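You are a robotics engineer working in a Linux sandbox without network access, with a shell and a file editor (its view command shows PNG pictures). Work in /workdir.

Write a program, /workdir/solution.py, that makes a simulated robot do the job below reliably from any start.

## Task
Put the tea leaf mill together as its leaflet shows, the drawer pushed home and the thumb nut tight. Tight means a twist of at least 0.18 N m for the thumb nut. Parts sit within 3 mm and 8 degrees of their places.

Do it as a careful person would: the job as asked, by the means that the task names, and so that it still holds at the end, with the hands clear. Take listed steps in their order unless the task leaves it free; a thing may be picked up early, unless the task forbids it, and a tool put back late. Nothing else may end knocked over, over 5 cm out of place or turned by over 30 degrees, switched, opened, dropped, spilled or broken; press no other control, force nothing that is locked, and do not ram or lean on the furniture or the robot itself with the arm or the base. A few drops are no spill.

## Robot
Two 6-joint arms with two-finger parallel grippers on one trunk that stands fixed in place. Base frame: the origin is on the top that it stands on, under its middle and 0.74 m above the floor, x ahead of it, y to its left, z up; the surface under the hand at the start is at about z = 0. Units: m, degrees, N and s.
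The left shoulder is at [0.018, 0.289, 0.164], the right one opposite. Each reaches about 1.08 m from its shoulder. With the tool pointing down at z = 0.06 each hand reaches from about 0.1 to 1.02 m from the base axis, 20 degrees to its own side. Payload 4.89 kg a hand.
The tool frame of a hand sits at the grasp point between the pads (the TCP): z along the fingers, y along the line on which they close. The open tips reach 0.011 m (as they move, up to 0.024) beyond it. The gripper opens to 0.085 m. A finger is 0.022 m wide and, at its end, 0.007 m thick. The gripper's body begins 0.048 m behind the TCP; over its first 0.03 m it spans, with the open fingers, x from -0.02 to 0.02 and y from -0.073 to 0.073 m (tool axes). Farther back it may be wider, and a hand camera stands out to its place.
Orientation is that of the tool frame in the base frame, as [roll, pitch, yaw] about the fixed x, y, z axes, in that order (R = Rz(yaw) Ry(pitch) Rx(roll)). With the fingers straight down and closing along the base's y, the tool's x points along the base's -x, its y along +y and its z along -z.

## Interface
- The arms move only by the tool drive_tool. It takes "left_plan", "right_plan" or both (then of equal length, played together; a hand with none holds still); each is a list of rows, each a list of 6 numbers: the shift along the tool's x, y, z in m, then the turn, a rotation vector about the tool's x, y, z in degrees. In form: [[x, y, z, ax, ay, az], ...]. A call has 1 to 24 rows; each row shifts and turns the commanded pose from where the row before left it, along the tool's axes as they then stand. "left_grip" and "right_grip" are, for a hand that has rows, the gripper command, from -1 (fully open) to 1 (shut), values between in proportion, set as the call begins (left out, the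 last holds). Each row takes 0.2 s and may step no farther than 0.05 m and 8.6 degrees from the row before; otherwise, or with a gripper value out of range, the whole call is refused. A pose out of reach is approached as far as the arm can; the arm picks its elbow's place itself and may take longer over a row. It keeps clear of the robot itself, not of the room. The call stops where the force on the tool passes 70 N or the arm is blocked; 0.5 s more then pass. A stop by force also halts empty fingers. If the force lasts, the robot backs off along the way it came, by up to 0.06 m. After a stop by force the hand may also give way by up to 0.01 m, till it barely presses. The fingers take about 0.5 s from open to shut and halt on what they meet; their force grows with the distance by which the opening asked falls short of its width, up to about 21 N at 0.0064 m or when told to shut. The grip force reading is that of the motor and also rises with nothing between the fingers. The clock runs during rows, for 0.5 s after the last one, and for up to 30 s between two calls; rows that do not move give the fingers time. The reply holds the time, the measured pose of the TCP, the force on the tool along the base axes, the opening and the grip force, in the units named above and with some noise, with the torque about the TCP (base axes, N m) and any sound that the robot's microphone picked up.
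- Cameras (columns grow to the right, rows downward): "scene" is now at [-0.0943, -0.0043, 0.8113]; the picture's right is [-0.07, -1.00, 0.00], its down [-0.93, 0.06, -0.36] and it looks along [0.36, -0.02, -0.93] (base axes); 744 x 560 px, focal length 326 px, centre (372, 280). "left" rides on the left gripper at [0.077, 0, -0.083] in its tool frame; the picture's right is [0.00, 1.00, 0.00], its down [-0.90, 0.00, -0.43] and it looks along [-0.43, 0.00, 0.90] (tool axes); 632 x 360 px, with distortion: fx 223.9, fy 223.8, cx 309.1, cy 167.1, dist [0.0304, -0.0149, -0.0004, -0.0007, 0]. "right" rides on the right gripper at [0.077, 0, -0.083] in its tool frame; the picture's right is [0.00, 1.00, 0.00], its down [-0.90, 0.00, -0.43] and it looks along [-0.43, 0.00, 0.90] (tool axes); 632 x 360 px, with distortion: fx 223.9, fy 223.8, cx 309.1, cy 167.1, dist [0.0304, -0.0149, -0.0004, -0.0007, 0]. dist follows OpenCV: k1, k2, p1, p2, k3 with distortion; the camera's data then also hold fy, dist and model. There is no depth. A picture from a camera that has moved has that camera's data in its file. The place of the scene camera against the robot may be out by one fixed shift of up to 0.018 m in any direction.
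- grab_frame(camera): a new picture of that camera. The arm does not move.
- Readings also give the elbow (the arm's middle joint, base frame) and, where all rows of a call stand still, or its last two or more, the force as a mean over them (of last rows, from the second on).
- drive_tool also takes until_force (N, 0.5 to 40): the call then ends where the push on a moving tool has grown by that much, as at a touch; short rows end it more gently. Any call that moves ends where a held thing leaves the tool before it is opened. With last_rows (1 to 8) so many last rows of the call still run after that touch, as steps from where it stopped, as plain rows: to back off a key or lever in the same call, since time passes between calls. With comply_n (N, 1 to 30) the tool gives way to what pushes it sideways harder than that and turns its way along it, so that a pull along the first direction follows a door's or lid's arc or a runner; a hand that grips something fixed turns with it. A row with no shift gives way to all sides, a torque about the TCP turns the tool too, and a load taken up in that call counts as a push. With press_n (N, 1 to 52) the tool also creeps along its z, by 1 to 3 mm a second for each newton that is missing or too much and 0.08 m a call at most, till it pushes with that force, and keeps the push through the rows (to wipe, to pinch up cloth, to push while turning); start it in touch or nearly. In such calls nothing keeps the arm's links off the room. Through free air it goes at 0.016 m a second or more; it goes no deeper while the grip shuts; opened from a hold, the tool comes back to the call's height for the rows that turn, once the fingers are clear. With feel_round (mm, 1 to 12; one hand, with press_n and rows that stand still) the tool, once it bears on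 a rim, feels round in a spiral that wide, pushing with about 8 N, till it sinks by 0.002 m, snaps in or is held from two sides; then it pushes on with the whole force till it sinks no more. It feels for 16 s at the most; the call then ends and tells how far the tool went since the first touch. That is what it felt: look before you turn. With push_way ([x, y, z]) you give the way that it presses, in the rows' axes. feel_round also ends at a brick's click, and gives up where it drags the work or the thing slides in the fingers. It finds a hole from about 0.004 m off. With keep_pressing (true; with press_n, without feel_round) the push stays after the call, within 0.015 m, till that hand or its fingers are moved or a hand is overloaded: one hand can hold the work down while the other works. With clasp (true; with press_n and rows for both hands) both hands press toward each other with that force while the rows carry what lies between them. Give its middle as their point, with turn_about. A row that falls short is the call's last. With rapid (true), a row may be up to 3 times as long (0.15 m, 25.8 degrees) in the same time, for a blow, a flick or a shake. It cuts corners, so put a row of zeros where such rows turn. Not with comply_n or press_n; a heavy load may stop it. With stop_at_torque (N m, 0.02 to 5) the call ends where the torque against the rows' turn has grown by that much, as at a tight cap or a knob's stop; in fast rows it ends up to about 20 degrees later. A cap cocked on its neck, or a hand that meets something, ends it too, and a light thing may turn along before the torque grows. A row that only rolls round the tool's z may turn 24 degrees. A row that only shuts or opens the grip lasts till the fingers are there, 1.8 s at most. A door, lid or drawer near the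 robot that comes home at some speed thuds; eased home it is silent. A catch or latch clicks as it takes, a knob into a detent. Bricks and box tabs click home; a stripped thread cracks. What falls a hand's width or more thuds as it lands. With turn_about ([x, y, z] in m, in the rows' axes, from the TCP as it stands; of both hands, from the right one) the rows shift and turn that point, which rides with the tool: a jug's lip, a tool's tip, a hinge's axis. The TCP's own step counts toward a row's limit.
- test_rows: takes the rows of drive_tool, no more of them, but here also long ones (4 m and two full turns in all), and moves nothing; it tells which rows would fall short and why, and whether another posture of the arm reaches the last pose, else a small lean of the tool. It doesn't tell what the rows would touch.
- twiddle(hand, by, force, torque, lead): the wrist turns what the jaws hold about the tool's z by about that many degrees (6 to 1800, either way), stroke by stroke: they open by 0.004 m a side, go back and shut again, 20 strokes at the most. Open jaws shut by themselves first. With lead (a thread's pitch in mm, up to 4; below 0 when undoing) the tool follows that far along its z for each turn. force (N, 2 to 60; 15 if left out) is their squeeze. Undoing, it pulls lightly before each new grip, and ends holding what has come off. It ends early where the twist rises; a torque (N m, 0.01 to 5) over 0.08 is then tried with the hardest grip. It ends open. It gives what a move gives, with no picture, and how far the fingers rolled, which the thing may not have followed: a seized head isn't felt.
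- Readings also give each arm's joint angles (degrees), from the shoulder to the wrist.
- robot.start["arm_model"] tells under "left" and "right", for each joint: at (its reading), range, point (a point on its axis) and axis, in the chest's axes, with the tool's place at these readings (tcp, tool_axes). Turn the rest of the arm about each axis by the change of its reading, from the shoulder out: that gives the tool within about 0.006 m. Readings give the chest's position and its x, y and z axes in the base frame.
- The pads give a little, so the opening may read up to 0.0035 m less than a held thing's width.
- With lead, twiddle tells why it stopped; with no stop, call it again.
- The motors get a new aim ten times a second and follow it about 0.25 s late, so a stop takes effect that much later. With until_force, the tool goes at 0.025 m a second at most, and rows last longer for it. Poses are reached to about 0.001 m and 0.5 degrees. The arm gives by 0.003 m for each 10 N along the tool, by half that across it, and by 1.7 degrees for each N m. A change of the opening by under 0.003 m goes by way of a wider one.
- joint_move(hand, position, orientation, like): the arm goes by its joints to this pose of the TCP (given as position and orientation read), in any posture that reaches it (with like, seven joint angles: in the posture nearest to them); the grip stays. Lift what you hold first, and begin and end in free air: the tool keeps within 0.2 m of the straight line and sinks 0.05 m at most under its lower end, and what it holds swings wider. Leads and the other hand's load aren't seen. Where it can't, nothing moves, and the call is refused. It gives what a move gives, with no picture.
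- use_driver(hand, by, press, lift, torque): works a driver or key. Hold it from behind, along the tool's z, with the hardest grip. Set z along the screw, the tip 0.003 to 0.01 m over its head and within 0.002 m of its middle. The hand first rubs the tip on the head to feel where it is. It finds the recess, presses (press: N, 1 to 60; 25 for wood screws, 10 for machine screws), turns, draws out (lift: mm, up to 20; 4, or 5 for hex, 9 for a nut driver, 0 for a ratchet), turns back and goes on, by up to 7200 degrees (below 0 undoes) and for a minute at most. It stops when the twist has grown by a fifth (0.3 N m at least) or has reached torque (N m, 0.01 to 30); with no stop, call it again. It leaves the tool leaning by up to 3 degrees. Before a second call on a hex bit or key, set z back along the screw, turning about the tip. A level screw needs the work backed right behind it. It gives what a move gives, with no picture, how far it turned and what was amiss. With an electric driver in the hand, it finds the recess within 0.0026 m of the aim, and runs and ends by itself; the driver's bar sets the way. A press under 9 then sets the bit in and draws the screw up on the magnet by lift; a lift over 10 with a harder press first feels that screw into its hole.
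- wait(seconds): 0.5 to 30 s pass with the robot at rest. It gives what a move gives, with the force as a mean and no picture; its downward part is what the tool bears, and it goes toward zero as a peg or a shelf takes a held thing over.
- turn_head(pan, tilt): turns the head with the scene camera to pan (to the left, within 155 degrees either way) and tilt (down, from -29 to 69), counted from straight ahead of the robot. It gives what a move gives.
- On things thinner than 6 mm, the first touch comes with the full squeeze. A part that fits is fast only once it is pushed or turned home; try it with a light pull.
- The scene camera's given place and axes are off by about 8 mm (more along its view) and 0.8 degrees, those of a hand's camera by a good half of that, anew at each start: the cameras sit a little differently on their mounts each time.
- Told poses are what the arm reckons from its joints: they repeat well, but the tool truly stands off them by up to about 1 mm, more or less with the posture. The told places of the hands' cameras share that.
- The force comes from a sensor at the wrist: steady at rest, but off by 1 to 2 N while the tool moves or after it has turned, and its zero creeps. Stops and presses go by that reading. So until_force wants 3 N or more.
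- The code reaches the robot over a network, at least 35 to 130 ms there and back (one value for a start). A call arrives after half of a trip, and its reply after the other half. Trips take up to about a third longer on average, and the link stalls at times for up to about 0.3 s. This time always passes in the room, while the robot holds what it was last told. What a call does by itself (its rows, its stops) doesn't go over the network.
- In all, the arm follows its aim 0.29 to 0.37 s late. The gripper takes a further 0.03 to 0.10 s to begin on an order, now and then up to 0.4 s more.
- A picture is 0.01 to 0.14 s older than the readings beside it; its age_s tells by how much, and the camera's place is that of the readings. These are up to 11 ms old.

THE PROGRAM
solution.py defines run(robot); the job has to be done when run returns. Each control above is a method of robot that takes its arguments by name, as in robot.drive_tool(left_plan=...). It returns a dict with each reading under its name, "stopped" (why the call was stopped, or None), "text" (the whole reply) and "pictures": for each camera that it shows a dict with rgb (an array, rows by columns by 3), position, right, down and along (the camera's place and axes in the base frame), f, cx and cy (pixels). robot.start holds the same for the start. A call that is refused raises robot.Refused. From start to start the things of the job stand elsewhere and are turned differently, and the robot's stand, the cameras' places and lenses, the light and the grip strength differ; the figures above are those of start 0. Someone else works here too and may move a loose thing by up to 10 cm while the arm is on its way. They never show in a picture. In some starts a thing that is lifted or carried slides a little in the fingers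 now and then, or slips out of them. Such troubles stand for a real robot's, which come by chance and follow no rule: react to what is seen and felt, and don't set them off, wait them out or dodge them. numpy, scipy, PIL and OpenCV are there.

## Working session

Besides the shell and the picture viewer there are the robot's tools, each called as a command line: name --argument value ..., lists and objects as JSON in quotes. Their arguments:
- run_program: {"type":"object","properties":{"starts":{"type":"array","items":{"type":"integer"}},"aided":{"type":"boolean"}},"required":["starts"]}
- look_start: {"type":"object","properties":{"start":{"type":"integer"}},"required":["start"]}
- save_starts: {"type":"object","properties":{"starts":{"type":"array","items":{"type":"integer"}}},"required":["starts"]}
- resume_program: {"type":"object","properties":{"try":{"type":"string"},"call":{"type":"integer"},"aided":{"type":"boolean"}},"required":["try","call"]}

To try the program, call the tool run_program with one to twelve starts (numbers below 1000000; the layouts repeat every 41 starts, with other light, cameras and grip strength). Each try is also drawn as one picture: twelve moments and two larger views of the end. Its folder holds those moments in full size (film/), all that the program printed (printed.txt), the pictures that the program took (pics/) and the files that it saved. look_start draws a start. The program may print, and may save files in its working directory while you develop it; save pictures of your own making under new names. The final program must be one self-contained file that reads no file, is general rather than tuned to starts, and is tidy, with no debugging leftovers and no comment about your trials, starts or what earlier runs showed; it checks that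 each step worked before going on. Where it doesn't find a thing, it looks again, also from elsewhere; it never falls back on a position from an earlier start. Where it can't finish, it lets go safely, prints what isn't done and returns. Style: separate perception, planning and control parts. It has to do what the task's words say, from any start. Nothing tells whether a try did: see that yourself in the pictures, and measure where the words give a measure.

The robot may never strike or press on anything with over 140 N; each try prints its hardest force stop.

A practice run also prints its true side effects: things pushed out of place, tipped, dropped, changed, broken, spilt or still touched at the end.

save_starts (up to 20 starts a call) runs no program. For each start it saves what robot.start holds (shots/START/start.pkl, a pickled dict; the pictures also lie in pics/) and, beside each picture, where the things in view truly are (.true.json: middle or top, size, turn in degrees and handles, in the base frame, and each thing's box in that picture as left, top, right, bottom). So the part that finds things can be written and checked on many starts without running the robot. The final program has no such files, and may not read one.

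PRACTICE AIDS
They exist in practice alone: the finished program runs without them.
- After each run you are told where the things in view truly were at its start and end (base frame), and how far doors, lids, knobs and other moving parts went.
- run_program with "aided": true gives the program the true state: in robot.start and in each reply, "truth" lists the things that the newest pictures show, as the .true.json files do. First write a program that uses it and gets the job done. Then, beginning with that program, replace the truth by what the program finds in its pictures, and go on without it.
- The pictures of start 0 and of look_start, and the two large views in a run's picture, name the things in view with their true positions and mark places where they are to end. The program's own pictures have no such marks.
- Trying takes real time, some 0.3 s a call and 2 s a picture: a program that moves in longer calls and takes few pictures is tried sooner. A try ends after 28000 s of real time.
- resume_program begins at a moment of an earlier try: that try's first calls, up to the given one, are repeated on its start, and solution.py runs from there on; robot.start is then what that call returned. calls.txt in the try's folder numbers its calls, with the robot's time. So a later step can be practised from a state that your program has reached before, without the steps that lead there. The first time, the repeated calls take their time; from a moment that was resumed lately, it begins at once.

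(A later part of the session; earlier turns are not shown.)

```bash
cd /workdir && ls -la . src dev runs | head -120 && wc -l src/*.py && cat src/a_geometry.py src/b_parts.py
```

```text
.:
total 3532
drwxr-xr-x  8 agent agent    4096 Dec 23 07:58 .
drwxr-xr-x 22 root  root     4096 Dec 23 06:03 ..
drwxr-xr-x  2 agent agent    4096 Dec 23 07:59 dev
-rw-r--r--  1 agent agent  204553 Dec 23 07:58 m.png
-rw-r--r--  1 agent agent 1266190 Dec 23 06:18 m2.png
-rw-r--r--  1 agent agent 2052316 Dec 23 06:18 m3.png
drwxr-xr-x  2 agent agent    4096 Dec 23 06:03 pics
drwxr-xr-x 31 agent agent    4096 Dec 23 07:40 runs
drwxr-xr-x 42 agent agent    4096 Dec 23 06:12 shots
-rw-r--r--  1 agent agent   45293 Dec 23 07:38 solution.py
drwxr-xr-x  2 agent agent    4096 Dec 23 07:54 src
drwxr-xr-x  3 agent agent    4096 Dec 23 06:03 start0
-rw-r--r--  1 agent agent     788 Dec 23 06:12 tab.py

dev:
total 1296
drwxr-xr-x 2 agent agent   4096 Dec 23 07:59 .
drwxr-xr-x 8 agent agent   4096 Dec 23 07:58 ..
-rw-r--r-- 1 agent agent    304 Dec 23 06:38 build.py
-rw-r--r-- 1 agent agent   8169 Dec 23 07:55 bundle.py
-rw-r--r-- 1 agent agent 844884 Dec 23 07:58 colours.pkl
-rw-r--r-- 1 agent agent   1019 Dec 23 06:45 crops.py
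-rw-r--r-- 1 agent agent   1724 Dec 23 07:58 data.py
-rw-r--r-- 1 agent agent   2062 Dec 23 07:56 dims.pkl
-rw-r--r-- 1 agent agent    497 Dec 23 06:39 edges.json
-rw-r--r-- 1 agent agent    631 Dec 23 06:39 edges.py
-rw-r--r-- 1 agent agent   1840 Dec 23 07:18 feas.py
-rw-r--r-- 1 agent agent   1390 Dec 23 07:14 fingers.py
-rw-r--r-- 1 agent agent   4927 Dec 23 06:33 fit0.py
-rw-r--r-- 1 agent agent   1299 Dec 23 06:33 fit_mill.py
-rw-r--r-- 1 agent agent   2137 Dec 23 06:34 fit_parts.py
-rw-r--r-- 1 agent agent   1439 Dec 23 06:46 fit_parts2.py
-rw-r--r-- 1 agent agent    784 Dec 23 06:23 geo.py
-rw-r--r-- 1 agent agent 235695 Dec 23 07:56 gold.pkl
-rw-r--r-- 1 agent agent    732 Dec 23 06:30 kin0.py
-rw-r--r-- 1 agent agent   1347 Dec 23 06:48 mast.py
-rw-r--r-- 1 agent agent    653 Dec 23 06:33 mill_fit.pkl
-rw-r--r-- 1 agent agent    362 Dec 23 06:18 mont.py
-rw-r--r-- 1 agent agent   2425 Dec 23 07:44 off.pkl
-rw-r--r-- 1 agent agent   2112 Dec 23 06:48 probe_an.py
-rw-r--r-- 1 agent agent    877 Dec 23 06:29 rect.py
-rw-r--r-- 1 agent agent    407 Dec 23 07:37 show.py
-rw-r--r-- 1 agent agent  65895 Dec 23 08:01 sol.py
-rw-r--r-- 1 agent agent    737 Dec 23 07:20 stats0.py
-rw-r--r-- 1 agent agent    675 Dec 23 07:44 t_cal.py
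-rw-r--r-- 1 agent agent    449 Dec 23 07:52 t_close.py
-rw-r--r-- 1 agent agent   2217 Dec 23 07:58 t_col.py
-rw-r--r-- 1 agent agent   1424 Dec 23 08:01 t_find.py
-rw-r--r-- 1 agent agent    884 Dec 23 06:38 t_kin.py
-rw-r--r-- 1 agent agent   1351 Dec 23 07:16 truth.py
-rw-r--r-- 1 agent agent   2887 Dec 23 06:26 x2.py
-rw-r--r-- 1 agent agent   1936 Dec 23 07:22 x_aid.py
-rw-r--r-- 1 agent agent   1299 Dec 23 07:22 x_c1.py
-rw-r--r-- 1 agent agent    938 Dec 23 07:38 x_c2.py
-rw-r--r-- 1 agent agent   1805 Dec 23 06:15 x_common.py
-rw-r--r-- 1 agent agent   3214 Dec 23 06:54 x_e1.py
-rw-r--r-- 1 agent agent   2502 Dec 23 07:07 x_e2.py
-rw-r--r-- 1 agent agent   1536 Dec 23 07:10 x_e3.py
-rw-r--r-- 1 agent agent   1641 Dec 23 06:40 x_probe.py

runs:
total 124
drwxr-xr-x 31 agent agent 4096 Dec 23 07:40 .
drwxr-xr-x  8 agent agent 4096 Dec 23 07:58 ..
drwxr-xr-x  3 agent agent 4096 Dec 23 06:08 002_start1
drwxr-xr-x  4 agent agent 4096 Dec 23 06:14 004_start0
drwxr-xr-x  4 agent agent 4096 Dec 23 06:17 005_start0
drwxr-xr-x  4 agent agent 4096 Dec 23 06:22 006_start0
drwxr-xr-x  4 agent agent 4096 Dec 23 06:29 007_start0
drwxr-xr-x  4 agent agent 4096 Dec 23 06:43 008_start2
drwxr-xr-x  4 agent agent 4096 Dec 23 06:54 009_start17
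drwxr-xr-x  4 agent agent 4096 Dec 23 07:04 010_start17
drwxr-xr-x  4 agent agent 4096 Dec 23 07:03 010_start25
drwxr-xr-x  4 agent agent 4096 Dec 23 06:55 010_start32
drwxr-xr-x  4 agent agent 4096 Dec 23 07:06 011_start16
drwxr-xr-x  4 agent agent 4096 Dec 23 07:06 011_start17
drwxr-xr-x  4 agent agent 4096 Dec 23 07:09 012_start16
drwxr-xr-x  4 agent agent 4096 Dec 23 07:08 012_start17
drwxr-xr-x  4 agent agent 4096 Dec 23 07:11 013_start17
drwxr-xr-x  4 agent agent 4096 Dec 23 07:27 014_start1
drwxr-xr-x  4 agent agent 4096 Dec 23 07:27 014_start10
drwxr-xr-x  4 agent agent 4096 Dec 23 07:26 014_start12
drwxr-xr-x  4 agent agent 4096 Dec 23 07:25 014_start16
drwxr-xr-x  4 agent agent 4096 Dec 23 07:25 014_start18
drwxr-xr-x  4 agent agent 4096 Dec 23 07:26 014_start2
drwxr-xr-x  4 agent agent 4096 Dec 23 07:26 014_start28
drwxr-xr-x  4 agent agent 4096 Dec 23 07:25 014_start3
drwxr-xr-x  4 agent agent 4096 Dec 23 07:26 014_start4
drwxr-xr-x  4 agent agent 4096 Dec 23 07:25 014_start5
drwxr-xr-x  4 agent agent 4096 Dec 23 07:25 014_start7
drwxr-xr-x  4 agent agent 4096 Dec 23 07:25 014_start9
drwxr-xr-x  4 agent agent 4096 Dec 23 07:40 015_start9
drwxr-xr-x  4 agent agent 4096 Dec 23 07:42 016_start28

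src:
total 84
drwxr-xr-x 2 agent agent  4096 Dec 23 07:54 .
drwxr-xr-x 8 agent agent  4096 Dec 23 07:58 ..
-rw-r--r-- 1 agent agent  6094 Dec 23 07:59 a_geometry.py
-rw-r--r-- 1 agent agent  6518 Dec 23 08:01 b_parts.py
-rw-r--r-- 1 agent agent 21087 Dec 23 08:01 c_perception.py
-rw-r--r-- 1 agent agent 26698 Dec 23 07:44 d_planning.py
-rw-r--r-- 1 agent agent  5498 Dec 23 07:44 e_control.py
  160 src/a_geometry.py
  150 src/b_parts.py
  377 src/c_perception.py
  511 src/d_planning.py
  130 src/e_control.py
 1328 total
import itertools
from dataclasses import dataclass, field, replace
from functools import cached_property

import cv2
import numpy as np
from scipy.spatial.transform import Rotation

# =============================================================================
# Geometry: frames and shapes
# =============================================================================

UP = np.array([0.0, 0.0, 1.0])


def unit(v):
    return v / np.maximum(np.linalg.norm(v, axis=-1, keepdims=True), 1e-12)


def wrap(degrees):
    return (degrees + 180.0) % 360.0 - 180.0


def heading(degrees):
    """The level unit vector at this azimuth."""
    a = np.radians(degrees)
    return np.stack([np.cos(a), np.sin(a), np.zeros_like(a)], axis=-1)


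def azimuth(v):
    return np.degrees(np.arctan2(v[..., 1], v[..., 0]))


class Frame:
    """A rigid transform: a position and axes (the columns of R)."""

    def __init__(self, p=(0.0, 0.0, 0.0), R=None):
        self.p = np.array(p, float)
        self.R = np.eye(3) if R is None else np.array(R, float)

    @staticmethod
    def upright(x, y, z=0.0, yaw=0.0):
        return Frame((x, y, z), Rotation.from_euler("z", yaw, degrees=True).as_matrix())

    @staticmethod
    def twist(v):
        """From a shift (m) and a rotation vector (rad)."""
        return Frame(v[:3], cv2.Rodrigues(np.array(v[3:], float))[0])

    def __mul__(self, other):
        return Frame(self.p + self.R @ other.p, self.R @ other.R)

    def __call__(self, points):
        return np.asarray(points) @ self.R.T + self.p

    def local(self, points):
        return (np.asarray(points) - self.p) @ self.R

    def inverse(self):
        return Frame(-self.p @ self.R, self.R.T)

    @property
    def yaw(self):
        return float(azimuth(self.R[:, 0]))

    @property
    def lean(self):
        return float(np.degrees(np.arccos(np.clip(self.R[2, 2], -1.0, 1.0))))


class Shape:
    """A closed triangle mesh with a material on each face."""

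    CREASE = np.cos(np.radians(35.0))

    def __init__(self, vertices, faces, materials, pieces=None):
        self.vertices = np.array(vertices, float)
        self.pieces = pieces or [self.vertices]  # the corners of each of the solids that it is made of
        self.faces = np.array(faces, int)
        self.materials = np.array(materials)
        a, b, c = self.vertices[self.faces].transpose(1, 0, 2)
        cross = np.cross(b - a, c - a)
        self.areas = np.linalg.norm(cross, axis=1) / 2
        self.normals = unit(cross)
        owner = {(f[i], f[(i + 1) % 3]): n for n, f in enumerate(self.faces.tolist()) for i in range(3)}
        edges = np.array([(i, j, n, owner[j, i]) for (i, j), n in owner.items() if i < j])
        bend = np.sum(self.normals[edges[:, 2]] * self.normals[edges[:, 3]], axis=1)
        edges, bend = edges[bend < 0.99999], bend[bend < 0.99999]
        self.edge_ends, self.edge_faces = edges[:, :2], edges[:, 2:]
        self.creased = bend < self.CREASE

    def __add__(self, other):
        return Shape(np.vstack([self.vertices, other.vertices]),
                     np.vstack([self.faces, other.faces + len(self.vertices)]),
                     np.concatenate([self.materials, other.materials]), self.pieces + other.pieces)

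    def at(self, frame):
        return Shape(frame(self.vertices), self.faces, self.materials, [frame(piece) for piece in self.pieces])

    @cached_property
    def samples(self):
        """Points spread evenly over the outside, with their normals times the area of each, and their materials."""
        count = 500
        face = np.searchsorted(np.cumsum(self.areas), (np.arange(count) + 0.5) / count * self.areas.sum())
        shares = np.random.default_rng(0).dirichlet((1, 1, 1), count)
        points = np.einsum("nk,nkj->nj", shares, self.vertices[self.faces[face]])
        outside = np.zeros(count, bool)
        for eye in unit(np.array([*itertools.product((-1, 1), (-1, 1), (-2, 2)), UP, -UP])):
            facing = self.normals[face] @ eye > 0
            outside |= facing & ~hidden(points - eye, self.vertices[self.faces] - eye)
        face = face[outside]
        return points[outside], self.normals[face] * self.areas.sum() / count, self.materials[face]


def hidden(points, triangles):
    """Which points lie behind a triangle, as seen from the origin."""
    a, b, c = triangles.transpose(1, 0, 2)
    normals = np.cross(b - a, c - a)
    offsets = np.sum(normals * a, axis=1)
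    a, b, c, normals, offsets = (v[offsets < 0] for v in (a, b, c, normals, offsets))
    rays = unit(points)
    inside = (rays @ np.cross(a, b).T <= 0) & (rays @ np.cross(b, c).T <= 0) & (rays @ np.cross(c, a).T <= 0)
    depth = offsets / np.minimum(rays @ normals.T, -1e-15)
    return (inside & (depth < np.linalg.norm(points, axis=1)[:, None] - 0.0008)).any(axis=1)


def sweep(loops, material, hollow):
    """Joins loops of equal length: up the outside, then (if hollow) down the inside."""
    loops = np.array(loops, float)
    count, n = loops.shape[:2]
    faces = []
    for k in range(count if hollow else count - 1):
        low, high = k * n, (k + 1) % count * n
        for i in range(n):
            j = (i + 1) % n
            faces += [(low + i, low + j, high + j), (low + i, high + j, high + i)]
    if not hollow:
        top = (count - 1) * n
        for i in range(1, n - 1):
            faces += [(0, i + 1, i), (top, top + i, top + i + 1)]
    return Shape(loops.reshape(-1, 3) / 1000, faces, [material] * len(faces))


def lathe(material, profile, hollow=True, sides=32):
    """A body of revolution from (radius, height) pairs in mm."""
    rim = heading(np.arange(sides) * 360.0 / sides)
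    return sweep([rim * r + UP * z for r, z in profile], material, hollow)


def rectangle(x0, x1, y0, y1, z):
    return [(x0, y0, z), (x1, y0, z), (x1, y1, z), (x0, y1, z)]


def block(material, x0, x1, y0, y1, z0, z1):
    """A box with these bounds in mm."""
    return sweep([rectangle(x0, x1, y0, y1, z0), rectangle(x0, x1, y0, y1, z1)], material, False)


def square(half, z):
    return rectangle(-half, half, -half, half, z)


# =============================================================================
# The things of the job (lengths of shapes in mm, all others in m)
# =============================================================================


@dataclass(frozen=True)
class Hold:
    """A way to take an upright part between the pads."""

    point: tuple  # in the part's frame: what the pads meet on, and the lowest that they may reach
    width: float
    tilts: tuple  # of the tool, the best first
    yaws: tuple = ()  # of the tool against the part; none where any will do


@dataclass(frozen=True, eq=False)
class Thing:
    """Its frame lies in its foot, with z up as it stands in the finished mill."""

    name: str
    shape: Shape
    round: bool = False
    likeness: int = 1  # how many times in a turn it looks much the same
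    seat: tuple = ()  # its place in the mill's frame
    holds: tuple = ()  # to fit it
    spare_holds: tuple = ()  # only to fetch it from an awkward place

    @cached_property
    def bounds(self):
        return self.shape.vertices.min(axis=0), self.shape.vertices.max(axis=0)

    @property
    def height(self):
        return float(self.bounds[1][2])

    @property
    def middle(self):
        return (self.bounds[0] + self.bounds[1]) / 2

    @cached_property
    def radius(self):
        return float(np.linalg.norm((self.shape.vertices - self.middle)[:, :2], axis=1).max())


FACING_FRONT = Rotation.from_euler("x", 90, degrees=True).as_matrix()
ANY_TILT = (0, -32, -50)

# The drawer's slot opens toward the mill's -y; the crank is to point along its +x.
MILL = Thing(
    "leaf mill base",
    block("iron", -65.5, 65.5, -65.5, 65.5, 0, 10.8)
    + block("walnut", -52.7, -29.2, -52.7, 52.7, 10.8, 50.2)
    + block("walnut", 29.2, 52.7, -52.7, 52.7, 10.8, 50.2)
    + block("walnut", -29.2, 29.2, 30, 52.6, 10.8, 50.2)
    + block("walnut", -55.3, 55.3, -55.3, 55.3, 50.2, 75)
    + lathe("brass", [(32.7, 75), (32.7, 80.9), (25.8, 80.9), (25.8, 75)], sides=48)
    + lathe("steel", [(5, 75), (5, 147.5)], hollow=False, sides=16)
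    + block("steel", -3.5, 3.5, -3.5, 3.5, 147.5, 158)
    + lathe("steel", [(2.3, 158), (2.3, 170)], hollow=False, sides=16),
    likeness=4, holds=(Hold((0, 0, 0.112), 0.010, (0,)),))
SPINDLE_TIP = 0.170

DRAWER = Thing(
    "powder drawer",
    sweep([rectangle(-27.7, 27.7, -40, 40, 0), rectangle(-27.7, 27.7, -40, 40, 34),
           rectangle(-24.6, 24.6, -36.5, 36.5, 34), rectangle(-24.6, 24.6, -36.5, 36.5, 3.4)], "beech", False)
    + lathe("brass", [(3.5, 40), (3.5, 48), (7.7, 48.2), (7.7, 58.4), (5.7, 60.3)], False, 16).at(
        Frame((0, 0, 0.017), FACING_FRONT)),
    likeness=2, seat=(0, -0.010, 0.014),
    holds=(Hold((0, -0.025, 0.008), 0.056, (-32, -42), (-90,)), Hold((0, -0.027, 0.008), 0.056, (0,), (90,))),
    spare_holds=(*(Hold((0, y, 0.008), 0.056, ANY_TILT, (-90, 90)) for y in (-0.02, 0, 0.02)),
                 *(Hold((0, y, 0.014), 0.004, (0, -20), (0, 180)) for y in (-0.038, 0.038)),
                 *(Hold((x, 0, 0.014), 0.004, (0, -32), (-90, 90)) for x in (-0.026, 0.026))))
CONE = Thing(
    "burr cone",
    lathe("ceramic", [(16, 0), (16.1, 9.3), (10.1, 26), (5.2, 26), (5.2, 0)]),
    round=True, seat=(0, 0, 0.075),
    holds=(Hold((0, 0, 0.002), 0.032, (-32, -42)),),
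    spare_holds=(Hold((0, 0, 0.002), 0.032, ANY_TILT),))
RING = Thing(
    "burr ring",
    lathe("iron", [(23.7, 0), (23.7, 20), (19.7, 20), (19.7, 0)]),
    round=True, seat=(0, 0, 0.075),
    holds=(Hold((0, 0, 0.008), 0.048, (-32, -42)),),
    spare_holds=(Hold((0, 0, 0.004), 0.048, ANY_TILT),))
HOPPER = Thing(
    "copper hopper",
    lathe("copper", [(27.5, 0), (27.3, 19), (29.1, 44), (29.1, 50), (27, 50), (25.4, 19), (24.8, 0)]),
    round=True, seat=(0, 0, 0.081),
    holds=(Hold((0, 0, 0.025), 0.058, (-32, 0)),),
    spare_holds=(Hold((0, 0, 0.025), 0.058, ANY_TILT),))
LID = Thing(
    "hopper lid",
    lathe("iron", [(24, 0), (24, 6), (29, 6), (29, 10), (11.4, 11.8), (11.4, 22.8), (5.2, 22.8), (5.2, 0)]),
    round=True, seat=(0, 0, 0.125),
    holds=(Hold((0, 0, 0.014), 0.023, (0, -32)),),
    spare_holds=(Hold((0, 0, 0.014), 0.023, ANY_TILT),))
CRANK = Thing(
    "mill crank",
    sweep([square(9.6, 0), square(9.6, 10.8), square(4.3, 10.8), square(4.3, 0)], "steel", True)
    + block("steel", 9.6, 76, -5.5, 5.5, 1, 4.2)
    + lathe("walnut", [(7.8, 6), (10.6, 15.7), (10.6, 30), (8, 35)], False, 16).at(Frame((0.072, 0, 0))),
    seat=(0, 0, 0.147),
    holds=(Hold((0, 0, 0.002), 0.020, (0,), (0, 180)), Hold((0, 0, 0.002), 0.020, (-25,), (180,))),
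    spare_holds=(Hold((0, 0, 0.002), 0.020, ANY_TILT, (180,)), Hold((0.072, 0, 0.014), 0.021, ANY_TILT)))
NUT = Thing(
    "thumb nut",
    lathe("brass", [(7, 0), (7, 4), (14, 4), (14, 13.4), (13.1, 15), (3, 15), (3, 0)]),
    round=True, seat=(0, 0, 0.158),
    holds=(Hold((0, 0, 0.005), 0.028, (0,)),),
    spare_holds=(Hold((0, 0, 0.003), 0.028, ANY_TILT),))

STEPS = (DRAWER, CONE, RING, HOPPER, LID, CRANK, NUT)  # in the leaflet's order

# The leaflet leans back from its foot line: x points behind it, y along the line.
LEAFLET_HALF_WIDTH, LEAFLET_TOP, LEAFLET_LEAN, LEAFLET_DEPTH = 0.21, 0.265, 0.134, 0.193
LEAFLET_FACE, LEAFLET_BACK = (sweep([rectangle(x, x + 1, -210, 210, 0), rectangle(134, 135, -210, 210, 265)], "paper", False)
                              for x in (0, 192))
LEAFLET = Thing("leaflet", LEAFLET_FACE + LEAFLET_BACK)

FULL_OPENING = 0.085


def tip_reach(opening):
    """How far the finger tips reach beyond the TCP."""
    return float(np.interp(opening, [0.0, 0.018, 0.030, 0.042, 0.055, 0.068, 0.085],
                           [0.0240, 0.0242, 0.0235, 0.0222, 0.0200, 0.0166, 0.0109]))


@dataclass
class World:
    """What is known of the room. Places are frames in the robot's base frame."""

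    wall: float = 0.52  # y of the wall along the table's left edge; at the least, just beyond the left arm's foot
    table: np.ndarray = None  # its least and its greatest x and y
    places: dict = field(default_factory=dict)  # thing: where it stands or lies by itself
    fitted: list = field(default_factory=list)

    @property
    def floor(self):
        """The height above which a hand is clear of all that is low, or not found yet."""
        return 0.06 if MILL in self.places and LEAFLET in self.places else 0.3

    def seat(self, part):
        return self.places[MILL] * Frame(part.seat)

    def everything(self):
        return {**self.places, **{part: self.seat(part) for part in self.fitted}}
```

```bash
cd /workdir && cat src/c_perception.py
```

```text
# =============================================================================
# Perception
# =============================================================================


# How each material differs from the table: hue and its spread (degrees), usual saturation, range of brightness (logs).
MATERIALS = {
    "paper": (-12, 30, 0.10, -0.9, 1.0),
    "ceramic": (-22, 25, 0.11, -0.5, 1.0),
    "steel": (-45, 30, 0.13, -0.9, 1.5),
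    "iron": (-55, 30, 0.12, -2.2, -0.2),
    "walnut": (16, 22, 0.40, -1.8, 0.1),
    "beech": (45, 14, 0.42, -1.3, 0.4),
    "copper": (38, 20, 0.60, -2.3, 0.3),
    "brass": (63, 14, 0.55, -1.2, 1.0),
}


def ramp(values, zero, one):
    return np.clip((values - zero) / (one - zero), 0, 1)


def finger_hulls(opening):
    """Convex point sets that cover what a hand's camera sees of its own gripper, in the tool frame."""
    half, tip = opening / 2, tip_reach(opening)
    hulls = [list(itertools.product((-0.032, 0.032), (-0.04, 0.04), (-0.052, -0.1)))]
    for s, (depth, outline) in itertools.product((-1, 1), (
            (0.0115, [(half + y, tip - z) for y in (0, 0.008) for z in (0, 0.038)]),
            (0.014, [(half + y, tip - z) for y, z in ((0.004, 0.018), (0.012, 0.018), (0, 0.04),
                                                      (-0.004, 0.056), (0.022, 0.05))]),
            (0.02, [(half, tip - 0.045), (half + 0.022, tip - 0.046), (0.05 + 0.27 * opening, -0.075),
                    (0.012, -0.06), (0.02, -0.09)]))):
        hulls.append([(x, s * y, z) for x in (-depth, depth) for y, z in outline])
    return hulls


class View:
    """A picture of a hand's camera, freed of distortion.

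    It is given the hand's frame and opening, and the capsules of the robot's other links.
    """

    def __init__(self, picture, hand, opening, capsules, offset=None):
        self.focal = np.array([picture["f"], picture.get("fy", picture["f"])], float)
        self.centre = np.array([picture["cx"], picture["cy"]], float)
        self.size = np.array(picture["rgb"].shape[1::-1])
        lens = np.array([[self.focal[0], 0, self.centre[0]], [0, self.focal[1], self.centre[1]], [0, 0, 1]])
        maps = cv2.initUndistortRectifyMap(lens, np.array(picture.get("dist", np.zeros(5)), float), None, lens,
                                           tuple(self.size), cv2.CV_32FC1)
        self.rgb = cv2.remap(np.float32(picture["rgb"]), *maps, cv2.INTER_CUBIC,
                             borderMode=cv2.BORDER_REPLICATE).clip(0, 255)
        self.framed = (np.dstack(maps) > 1).all(axis=2) & (np.dstack(maps) < self.size - 2).all(axis=2)
        self.told = Frame(picture["position"], Rotation.from_matrix(
            np.column_stack([picture["right"], picture["down"], picture["along"]])).as_matrix())
        self.hand, self.opening, self.capsules = hand, opening, capsules
        self.aim(offset)

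    def aim(self, offset):
        """Sets how the camera truly sits against its told place (None: not known yet), and what the robot hides."""
        self.frame = self.told * (offset or Frame())
        self.calibrated = offset is not None
        fingers = np.zeros(self.size[::-1], np.uint8)
        for hull in finger_hulls(self.opening):
            self.cover(fingers, self.hand(hull))
        spare = 5 if offset else 31
        blocked = cv2.dilate(fingers, np.ones((spare, spare), np.uint8)) > 0
        balls = np.vstack([np.c_[np.linspace(a, b, n), np.full(n, radius + 0.004)] for a, b, radius in self.capsules
                           for n in [2 + int(2 * np.linalg.norm(b - a) / radius)]])
        centres = balls[:, :3] - self.frame.p
        tangent = np.sqrt(np.maximum(np.sum(centres**2, axis=1) - balls[:, 3]**2, 1e-6))
        links = (self.rays @ centres.T > tangent).any(axis=2)
        self.open = self.framed & ~blocked & ~self.enlarged(links)

    @property
    def rays(self):
        """The directions of a coarse grid of pixels, in the base frame."""
        grid = np.dstack(np.meshgrid(*(np.arange(1.5, n, 4) for n in self.size)))
        return unit(np.dstack([(grid - self.centre) / self.focal, np.ones(grid.shape[:2])])) @ self.frame.R.T

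    def enlarged(self, coarse):
        return cv2.resize(np.float32(coarse), tuple(self.size)) > 0.25

    def pixels(self, seen):
        """Of points in the camera's frame."""
        return seen[..., :2] / np.maximum(seen[..., 2:], 0.01) * self.focal + self.centre

    def project(self, points):
        return self.pixels(self.frame.local(points))

    def cover(self, mask, points):
        """Fills the convex outline of the points."""
        cv2.fillConvexPoly(mask, cv2.convexHull(np.int32(self.project(points).round())), 1)

    def lookup(self, image, pixels):
        """The image's values at these pixels; zero beyond its border."""
        columns, rows = np.moveaxis(np.int32(pixels + 0.5), -1, 0)
        return image[rows.clip(0, self.size[1] - 1), columns.clip(0, self.size[0] - 1)] * (
            (pixels > 0) & (pixels < self.size - 1)).all(axis=-1)

    @cached_property
    def grain(self):
        """The usual step in the root of the colour across a line where there is no edge."""
        smooth = cv2.blur(np.sqrt(self.rgb + 8), (3, 1))
        return float(np.median(np.linalg.norm(smooth[2:] - smooth[:-2], axis=2)[self.open[1:-1]]))

    def on_level(self, z):
        """Where the rays of the coarse grid meet this level; far away for those that do not."""
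        rays = self.rays
        return self.frame.p + rays * (self.frame.p[2] - z) / np.maximum(-rays[..., 2:], 1e-3)

    @cached_property
    def colours(self):
        """Hue, saturation and brightness, as they differ from those of the table, which is the greenest large area."""
        red, green, blue = np.moveaxis(np.log(cv2.GaussianBlur(self.rgb, (0, 0), 0.9) + 5), 2, 0)
        logs = np.dstack([red - green, green - blue, (red + green + blue) / 3])
        ground = self.on_level(0)
        likely = self.open[2::4, 2::4] & (np.abs(ground[..., :2] - (0.33, 0)) < (0.4, 0.5)).all(axis=2)
        spots = logs[2::4, 2::4][likely if likely.sum() > 200 else self.open[2::4, 2::4]]
        spots = spots[spots[:, 2] >= np.percentile(spots[:, 2], 90) - 1.0]
        tries = spots[::len(spots) // 150 + 1]
        alike = np.linalg.norm(tries[:, None, :2] - spots[:, :2], axis=2) < 0.03
        large = alike.sum(axis=1) >= 0.3 * alike.sum(axis=1).max()
        table = np.median(spots[alike[large][tries[large, 0].argmin()]], axis=0)
        for _ in range(3):
            table = np.median(spots[np.linalg.norm(spots[:, :2] - table[:2], axis=1) < 0.03], axis=0)
        logs -= table
        return azimuth(logs), np.hypot(logs[..., 0], logs[..., 1]), logs[..., 2]

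    @cached_property
    def evidence(self):
        """By material, for each pixel: 1 where it looks like that, -1 like the table, -0.2 like neither."""
        hue, saturation, brightness = map(np.float32, self.colours)
        maps = {}
        for material, (own_hue, spread, usual, darkest, lightest) in MATERIALS.items():
            like = (ramp(np.abs(wrap(hue - own_hue)), 1.3 * spread, 0.6 * spread)
                    * ramp(saturation, 0.15 * usual, 0.45 * usual) * ramp(saturation, 3 * usual, 2 * usual)
                    * ramp(brightness, darkest - 0.25, darkest) * ramp(brightness, lightest + 0.25, lightest))
            maps[material] = ramp(saturation, 0.025, 0.055) * (0.8 + 1.2 * like) - 1
        return maps

    def table_bounds(self):
        """The least and the greatest x and y of the table that it shows."""
        _, saturation, brightness = self.colours
        table = np.uint8((saturation < 0.035) & (brightness > -0.8) & self.open)
        table = cv2.morphologyEx(table, cv2.MORPH_OPEN, np.ones((9, 9), np.uint8))[2::4, 2::4]
        _, labels, sizes, _ = cv2.connectedComponentsWithStats(table)
        points = self.on_level(0)[labels == 1 + sizes[1:, cv2.CC_STAT_AREA].argmax()]
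        return np.percentile(points[:, :2], (0.1, 99.9), axis=0)


def outline(view, body, hiders, spacing=2.5):
    """Points on the visible edges of a body, in its own frame, and the edges' normals in the picture."""
    shape, seen = body.shape, view.frame.inverse() * body.place
    corners = seen(shape.vertices)
    facing = (np.sum((shape.normals @ seen.R.T) * corners[shape.faces[:, 0]], axis=1) < 0)[shape.edge_faces]
    ends = shape.edge_ends[(facing[:, 0] != facing[:, 1]) | facing.all(axis=1) & shape.creased]
    spans = np.diff(view.pixels(corners[ends]), axis=1)[:, 0]
    lengths = np.minimum(np.linalg.norm(spans, axis=1), 400)
    marks = np.arange(spacing / 2, lengths.sum(), spacing)
    edge = np.searchsorted(np.cumsum(lengths), marks)
    share = ((np.cumsum(lengths)[edge] - marks) / lengths[edge])[:, None]
    points = shape.vertices[ends[edge, 0]] * share + shape.vertices[ends[edge, 1]] * (1 - share)
    normals = unit(spans[edge]) @ [[0, 1], [-1, 0]]
    pixels = view.pixels(seen(points))
    shown = (seen(points)[:, 2] > 0.03) & view.lookup(view.open, pixels + 2 * normals) & view.lookup(
        view.open, pixels - 2 * normals)
    for hider in hiders:
        corners = view.frame.local(hider.place(hider.shape.vertices))
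        box = view.pixels(corners)
        near = shown & (pixels >= box.min(axis=0)).all(axis=1) & (pixels <= box.max(axis=0)).all(axis=1)
        if near.any():
            shown[near] = ~hidden(seen(points[near]), corners[hider.shape.faces])
    return points[shown], normals[shown]


def edges_near(view, pixels, normals, reach):
    """Looks along each normal for an edge: its offset in pixels, and its strength against the picture's grain."""
    offsets = np.arange(-reach - 1.25, reach + 1.3, 0.25)
    line = pixels[:, None] + offsets[:, None] * normals[:, None]
    along = (normals @ [[0, -1], [1, 0]])[:, None]
    profile = sum(cv2.remap(view.rgb, np.float32(line + k * along), None, cv2.INTER_CUBIC) for k in (-1, 0, 1)) / 3
    noise = 2 * np.sqrt(profile.mean(axis=(1, 2)) + 8) * (view.grain + 0.04)
    step = np.linalg.norm(profile[:, 8:] - profile[:, :-8], axis=2) / noise[:, None]
    before, peak, after, offsets = step[:, :-2], step[:, 1:-1], step[:, 2:], offsets[5:-5]
    score = np.minimum(peak, 15) * np.exp(-(offsets / reach) ** 2) * ((peak > before) & (peak >= after))
    best = np.arange(len(score)), score.argmax(axis=1)
    bend = np.minimum(before[best] - 2 * peak[best] + after[best], -1e-6)
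    found = score[best] > 0
    return (offsets[best[1]] + 0.125 * (before[best] - after[best]) / bend) * found, peak[best] * found


@dataclass
class Body:
    """A shape at a place. Its slack gives the likely errors: along its axes in mm, then about them in degrees."""

    shape: Shape
    place: Frame
    slack: tuple = (0, 0, 0, 0, 0, 0)
    support: float = 0.0  # the share of its visible outline that was found on edges
    points: int = 0  # how many points of its outline were visible
    colour: float = 0.0  # the mean evidence of the pixels that it covers

    @property
    def quality(self):
        return self.colour * self.support**2 * (self.points >= 15)


def fit_edges(views, bodies, others=(), reach=0.006, mount_slack=(0,) * 6, view_slack=(0,) * 6):
    """Moves the bodies till their outlines lie on the pictures' edges; the others only hide them.

    The camera's mount, and its place in each view, may give as well. Returns the bodies and the mount's change.
    """
    slacks = [body.slack for body in bodies] + [mount_slack] + [view_slack] * len(views)
    spread = (np.maximum(slacks, 1e-4) * np.repeat([0.001, np.pi / 180], 3)).ravel()
    change = np.zeros((len(slacks), 6))
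    frames, mount = [view.frame for view in views], len(bodies)
    for narrowing in (1, 0.7, 0.45, 0.3, 0.15, 0.05, 0, 0):
        moved = [replace(body, place=body.place * Frame.twist(step), support=0.0, points=0)
                 for body, step in zip(bodies, change)]
        rows, misses, weights = [np.zeros((0, len(spread)))], [np.zeros(0)], [np.zeros(0)]
        for (v, view), (b, body) in itertools.product(enumerate(views, mount + 1), enumerate(moved)):
            view.frame = frames[v - mount - 1] * Frame.twist(change[mount] + change[v])
            points, normals = outline(view, body, [*moved, *others])
            if len(points) < 10:
                continue
            seen = view.frame.local(body.place(points))
            span = np.clip(round(4 * narrowing * reach * view.focal[0] / np.median(seen[:, 2])) / 4, 1.5, 25)
            offsets, strengths = edges_near(view, view.pixels(seen), normals, span)
            pull = normals * view.focal / seen[:, 2:]
            pull = np.c_[pull, -np.sum(pull * seen[:, :2], axis=1) / seen[:, 2]]
            own = pull @ view.frame.R.T @ body.place.R
            row = np.zeros((len(points), len(slacks), 6))
            row[:, b] = np.c_[own, np.cross(points, own)]
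            row[:, mount] = row[:, v] = -np.c_[pull, np.cross(seen, pull)]
            rows.append(row.reshape(len(points), -1) * spread / span)
            misses.append(offsets / span)
            weights.append(np.clip((strengths - 2) / 6, 0, 1))
            body.support += np.sum((strengths > 2.5) & (np.abs(offsets) < 1))
            body.points += len(points)
        rows, misses, weights = np.vstack(rows), np.concatenate(misses), np.concatenate(weights)
        step = np.zeros(len(spread))
        for scale in (1.0, 0.7, 0.5, 0.4, 0.4):
            trust = weights / (1 + ((misses - rows @ step) / scale) ** 2) ** 2
            step = np.linalg.solve(rows.T @ (trust[:, None] * rows) + np.eye(len(step)),
                                   rows.T @ (trust * misses) - change.ravel() / spread)
        change += (step * spread).reshape(-1, 6)
    for view, frame in zip(views, frames):
        view.frame = frame
    return [replace(last, place=body.place * Frame.twist(step), support=last.support / max(last.points, 1))
            for body, last, step in zip(bodies, moved, change)], Frame.twist(change[mount])


def best_place(score, middle, step, reach, yaws):
    """Searches the table round a point, coarse to fine, for the place and yaw with the highest score."""
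    turn = yaws[1] - yaws[0] if len(yaws) > 1 else 0
    for _ in range(4):
        grid = np.arange(-reach, reach + 1) * step
        points = middle + np.array(list(itertools.product(grid, grid, [0.0])))
        scores = np.array([score(points, yaw) for yaw in yaws])
        row, column = np.unravel_index(scores.argmax(), scores.shape)
        yaw, middle = yaws[row], points[column]
        step, turn, reach = step / 2.2, turn / 2.2, 2
        yaws = np.unique(yaw + turn * np.arange(-2, 3))
    return Frame.upright(*middle, yaw)


class Search:
    """Looks in one view for things on the table, first by their colours and then by their edges."""

    GOOD = 0.25  # the least quality of a find

    def __init__(self, view, table, known=()):
        self.view, self.table, self.known = view, table, []
        self.unexplained = view.open.copy()
        for body in known:
            self.explain(body)

    def explain(self, body):
        mask = np.zeros(self.unexplained.shape, np.uint8)
        for piece in body.shape.pieces:
            self.view.cover(mask, body.place(piece))
        self.unexplained &= cv2.dilate(mask, np.ones((3, 3), np.uint8)) == 0
        self.known.append(body)

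    def cover_sum(self, shape, turn, points, images):
        """For the turned shape at each of the points: the images (by material) summed over it, and its area."""
        samples, areas, materials = shape.samples
        sight = self.view.frame.p - points.mean(axis=0) - turn(samples)
        weights = np.maximum(np.sum(areas @ turn.R.T * sight, axis=1), 0) / np.linalg.norm(sight, axis=1) ** 3
        total = np.zeros(len(points))
        for material in np.unique(materials):
            own = (weights > 0) & (materials == material)
            pixels = self.view.project(points[:, None] + turn(samples[own]))
            total += (self.view.lookup(images[material], pixels) * self.view.lookup(self.unexplained, pixels)) @ weights[own]
        return total, weights.sum()

    def colour(self, shape, place):
        """The mean evidence for a shape at a place, and the share of it that can be seen."""
        turn, point = Frame(R=place.R), place.p[None]
        total, area = self.cover_sum(shape, turn, point, self.view.evidence)
        seen, _ = self.cover_sum(shape, turn, point, dict.fromkeys(MATERIALS, self.unexplained))
        return total[0] / area, seen[0] / area

    def seeds(self, thing, near, count=3):
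        """Where the thing's colours gather most."""
        view, ground = self.view, self.view.on_level(thing.middle[2])
        allowed = ((ground[..., :2] > self.table[0]) & (ground[..., :2] < self.table[1])).all(axis=2)
        if near is not None:
            allowed &= np.linalg.norm((ground - near.p)[..., :2], axis=2) < 0.13 + thing.radius
        like = np.max([view.evidence[material] for material in np.unique(thing.shape.materials)], axis=0)
        like = cv2.resize(np.maximum(like, 0) * self.unexplained, allowed.shape[::-1], interpolation=cv2.INTER_AREA)
        heat = cv2.GaussianBlur(like * allowed, (0, 0), 0.12 * thing.radius * view.focal[0] / view.frame.p[2]) * allowed
        for _ in range(count):
            if heat.max() < 0.05:
                return
            seed = ground[np.unravel_index(heat.argmax(), heat.shape)] * (1, 1, 0)
            heat *= np.linalg.norm((ground - seed)[..., :2], axis=2) > 2 * thing.radius
            yield seed

    def refine(self, shape, place, reach):
        """The body that the edges show near this place."""
        along_view = 0.7 if self.view.calibrated else 6
        (body,), _ = fit_edges([self.view], [Body(shape, place, (10, 10, 0.3, 0, 0, 5))], self.known, reach,
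                               view_slack=(0.5, 0.5, along_view, 0.1, 0.1, 0.1))
        body.colour, _ = self.colour(shape, body.place)
        return body

    def find(self, thing, shape, near=None):
        """The best body for the thing, anywhere or within a shove of the place near; None where it is not seen."""
        centre = Frame(-thing.middle * (1, 1, 0))
        found = []
        for seed in self.seeds(thing, near):
            place = best_place(
                lambda points, yaw: self.cover_sum(shape, Frame.upright(0, 0, 0, yaw) * centre, points, self.view.evidence)[0],
                seed, thing.radius / 4, 4, [0.0] if thing.round else np.arange(0, 360 / thing.likeness, 15.0)) * centre
            if self.colour(shape, place)[0] > 0.15:
                body = self.refine(shape, place, 0.003 + thing.radius / 12)
                turns = [body.place * Frame.upright(0, 0, 0, yaw) for yaw in np.arange(0, 360, 360 / thing.likeness)]
                if thing is MILL and near is not None:
                    place = min(turns, key=lambda turned: abs(wrap(turned.yaw - near.yaw)))
                else:
                    place = max(turns, key=lambda turned: self.colour(shape, turned)[0])
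                found.append(self.refine(shape, place, 0.003))
        return max((body for body in found if body.quality > self.GOOD), key=lambda body: body.quality, default=None)


def find_leaflet(views):
    """It stands beyond the parts and faces the robot. Returns its body, or None."""
    searches = [Search(view, None) for view in views]
    place = best_place(lambda points, yaw: sum(
        search.cover_sum(LEAFLET_FACE, Frame.upright(0, 0, 0, yaw), points, search.view.evidence)[0] for search in searches),
        np.array([0.5, 0, 0]), 0.03, 10, np.arange(-32.0, 33, 8))
    (body,), _ = fit_edges(views, [Body(LEAFLET_FACE, place, (15, 15, 0, 0, 0, 3))], reach=0.015,
                           view_slack=(3, 3, 4, 0.4, 0.4, 0.4))
    colours, shares = np.sum([search.colour(LEAFLET_FACE, body.place) for search in searches], axis=0)
    body.colour = colours / max(shares, 0.2)
    return body


def slot_signs(view, mill):
    """For each quarter turn of the mill: how well the view shows its front, and how unlike its sides the middle is."""
    hue, saturation, brightness = view.colours
    images = saturation * np.cos(np.radians(hue)), saturation * np.sin(np.radians(hue)), brightness
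    signs = np.zeros((4, 2))
    for quarter in range(4):
        place = mill * Frame.upright(0, 0, 0, 90 * quarter)
        sight = view.frame.p - place((0, -0.054, 0.04))
        pixels = view.project(place([[[(x, y, z) for x in xs for z in np.linspace(*zs, 5)]
                                      for xs in (np.linspace(-0.02, 0.02, 6), (-0.046, -0.042, -0.038, 0.038, 0.042, 0.046))]
                                     for y, zs in ((-0.0527, (0.02, 0.04)), (-0.0553, (0.058, 0.067)))]))
        facing = -unit(sight) @ place.R[:, 1]
        if facing > 0.2 and view.lookup(view.open, pixels).all():
            means = np.stack([view.lookup(image, pixels).mean(axis=2) for image in images], axis=-1)
            signs[quarter] = facing / np.linalg.norm(sight), np.linalg.norm(means[:, 0] - means[:, 1], axis=1).sum()
    return signs
```

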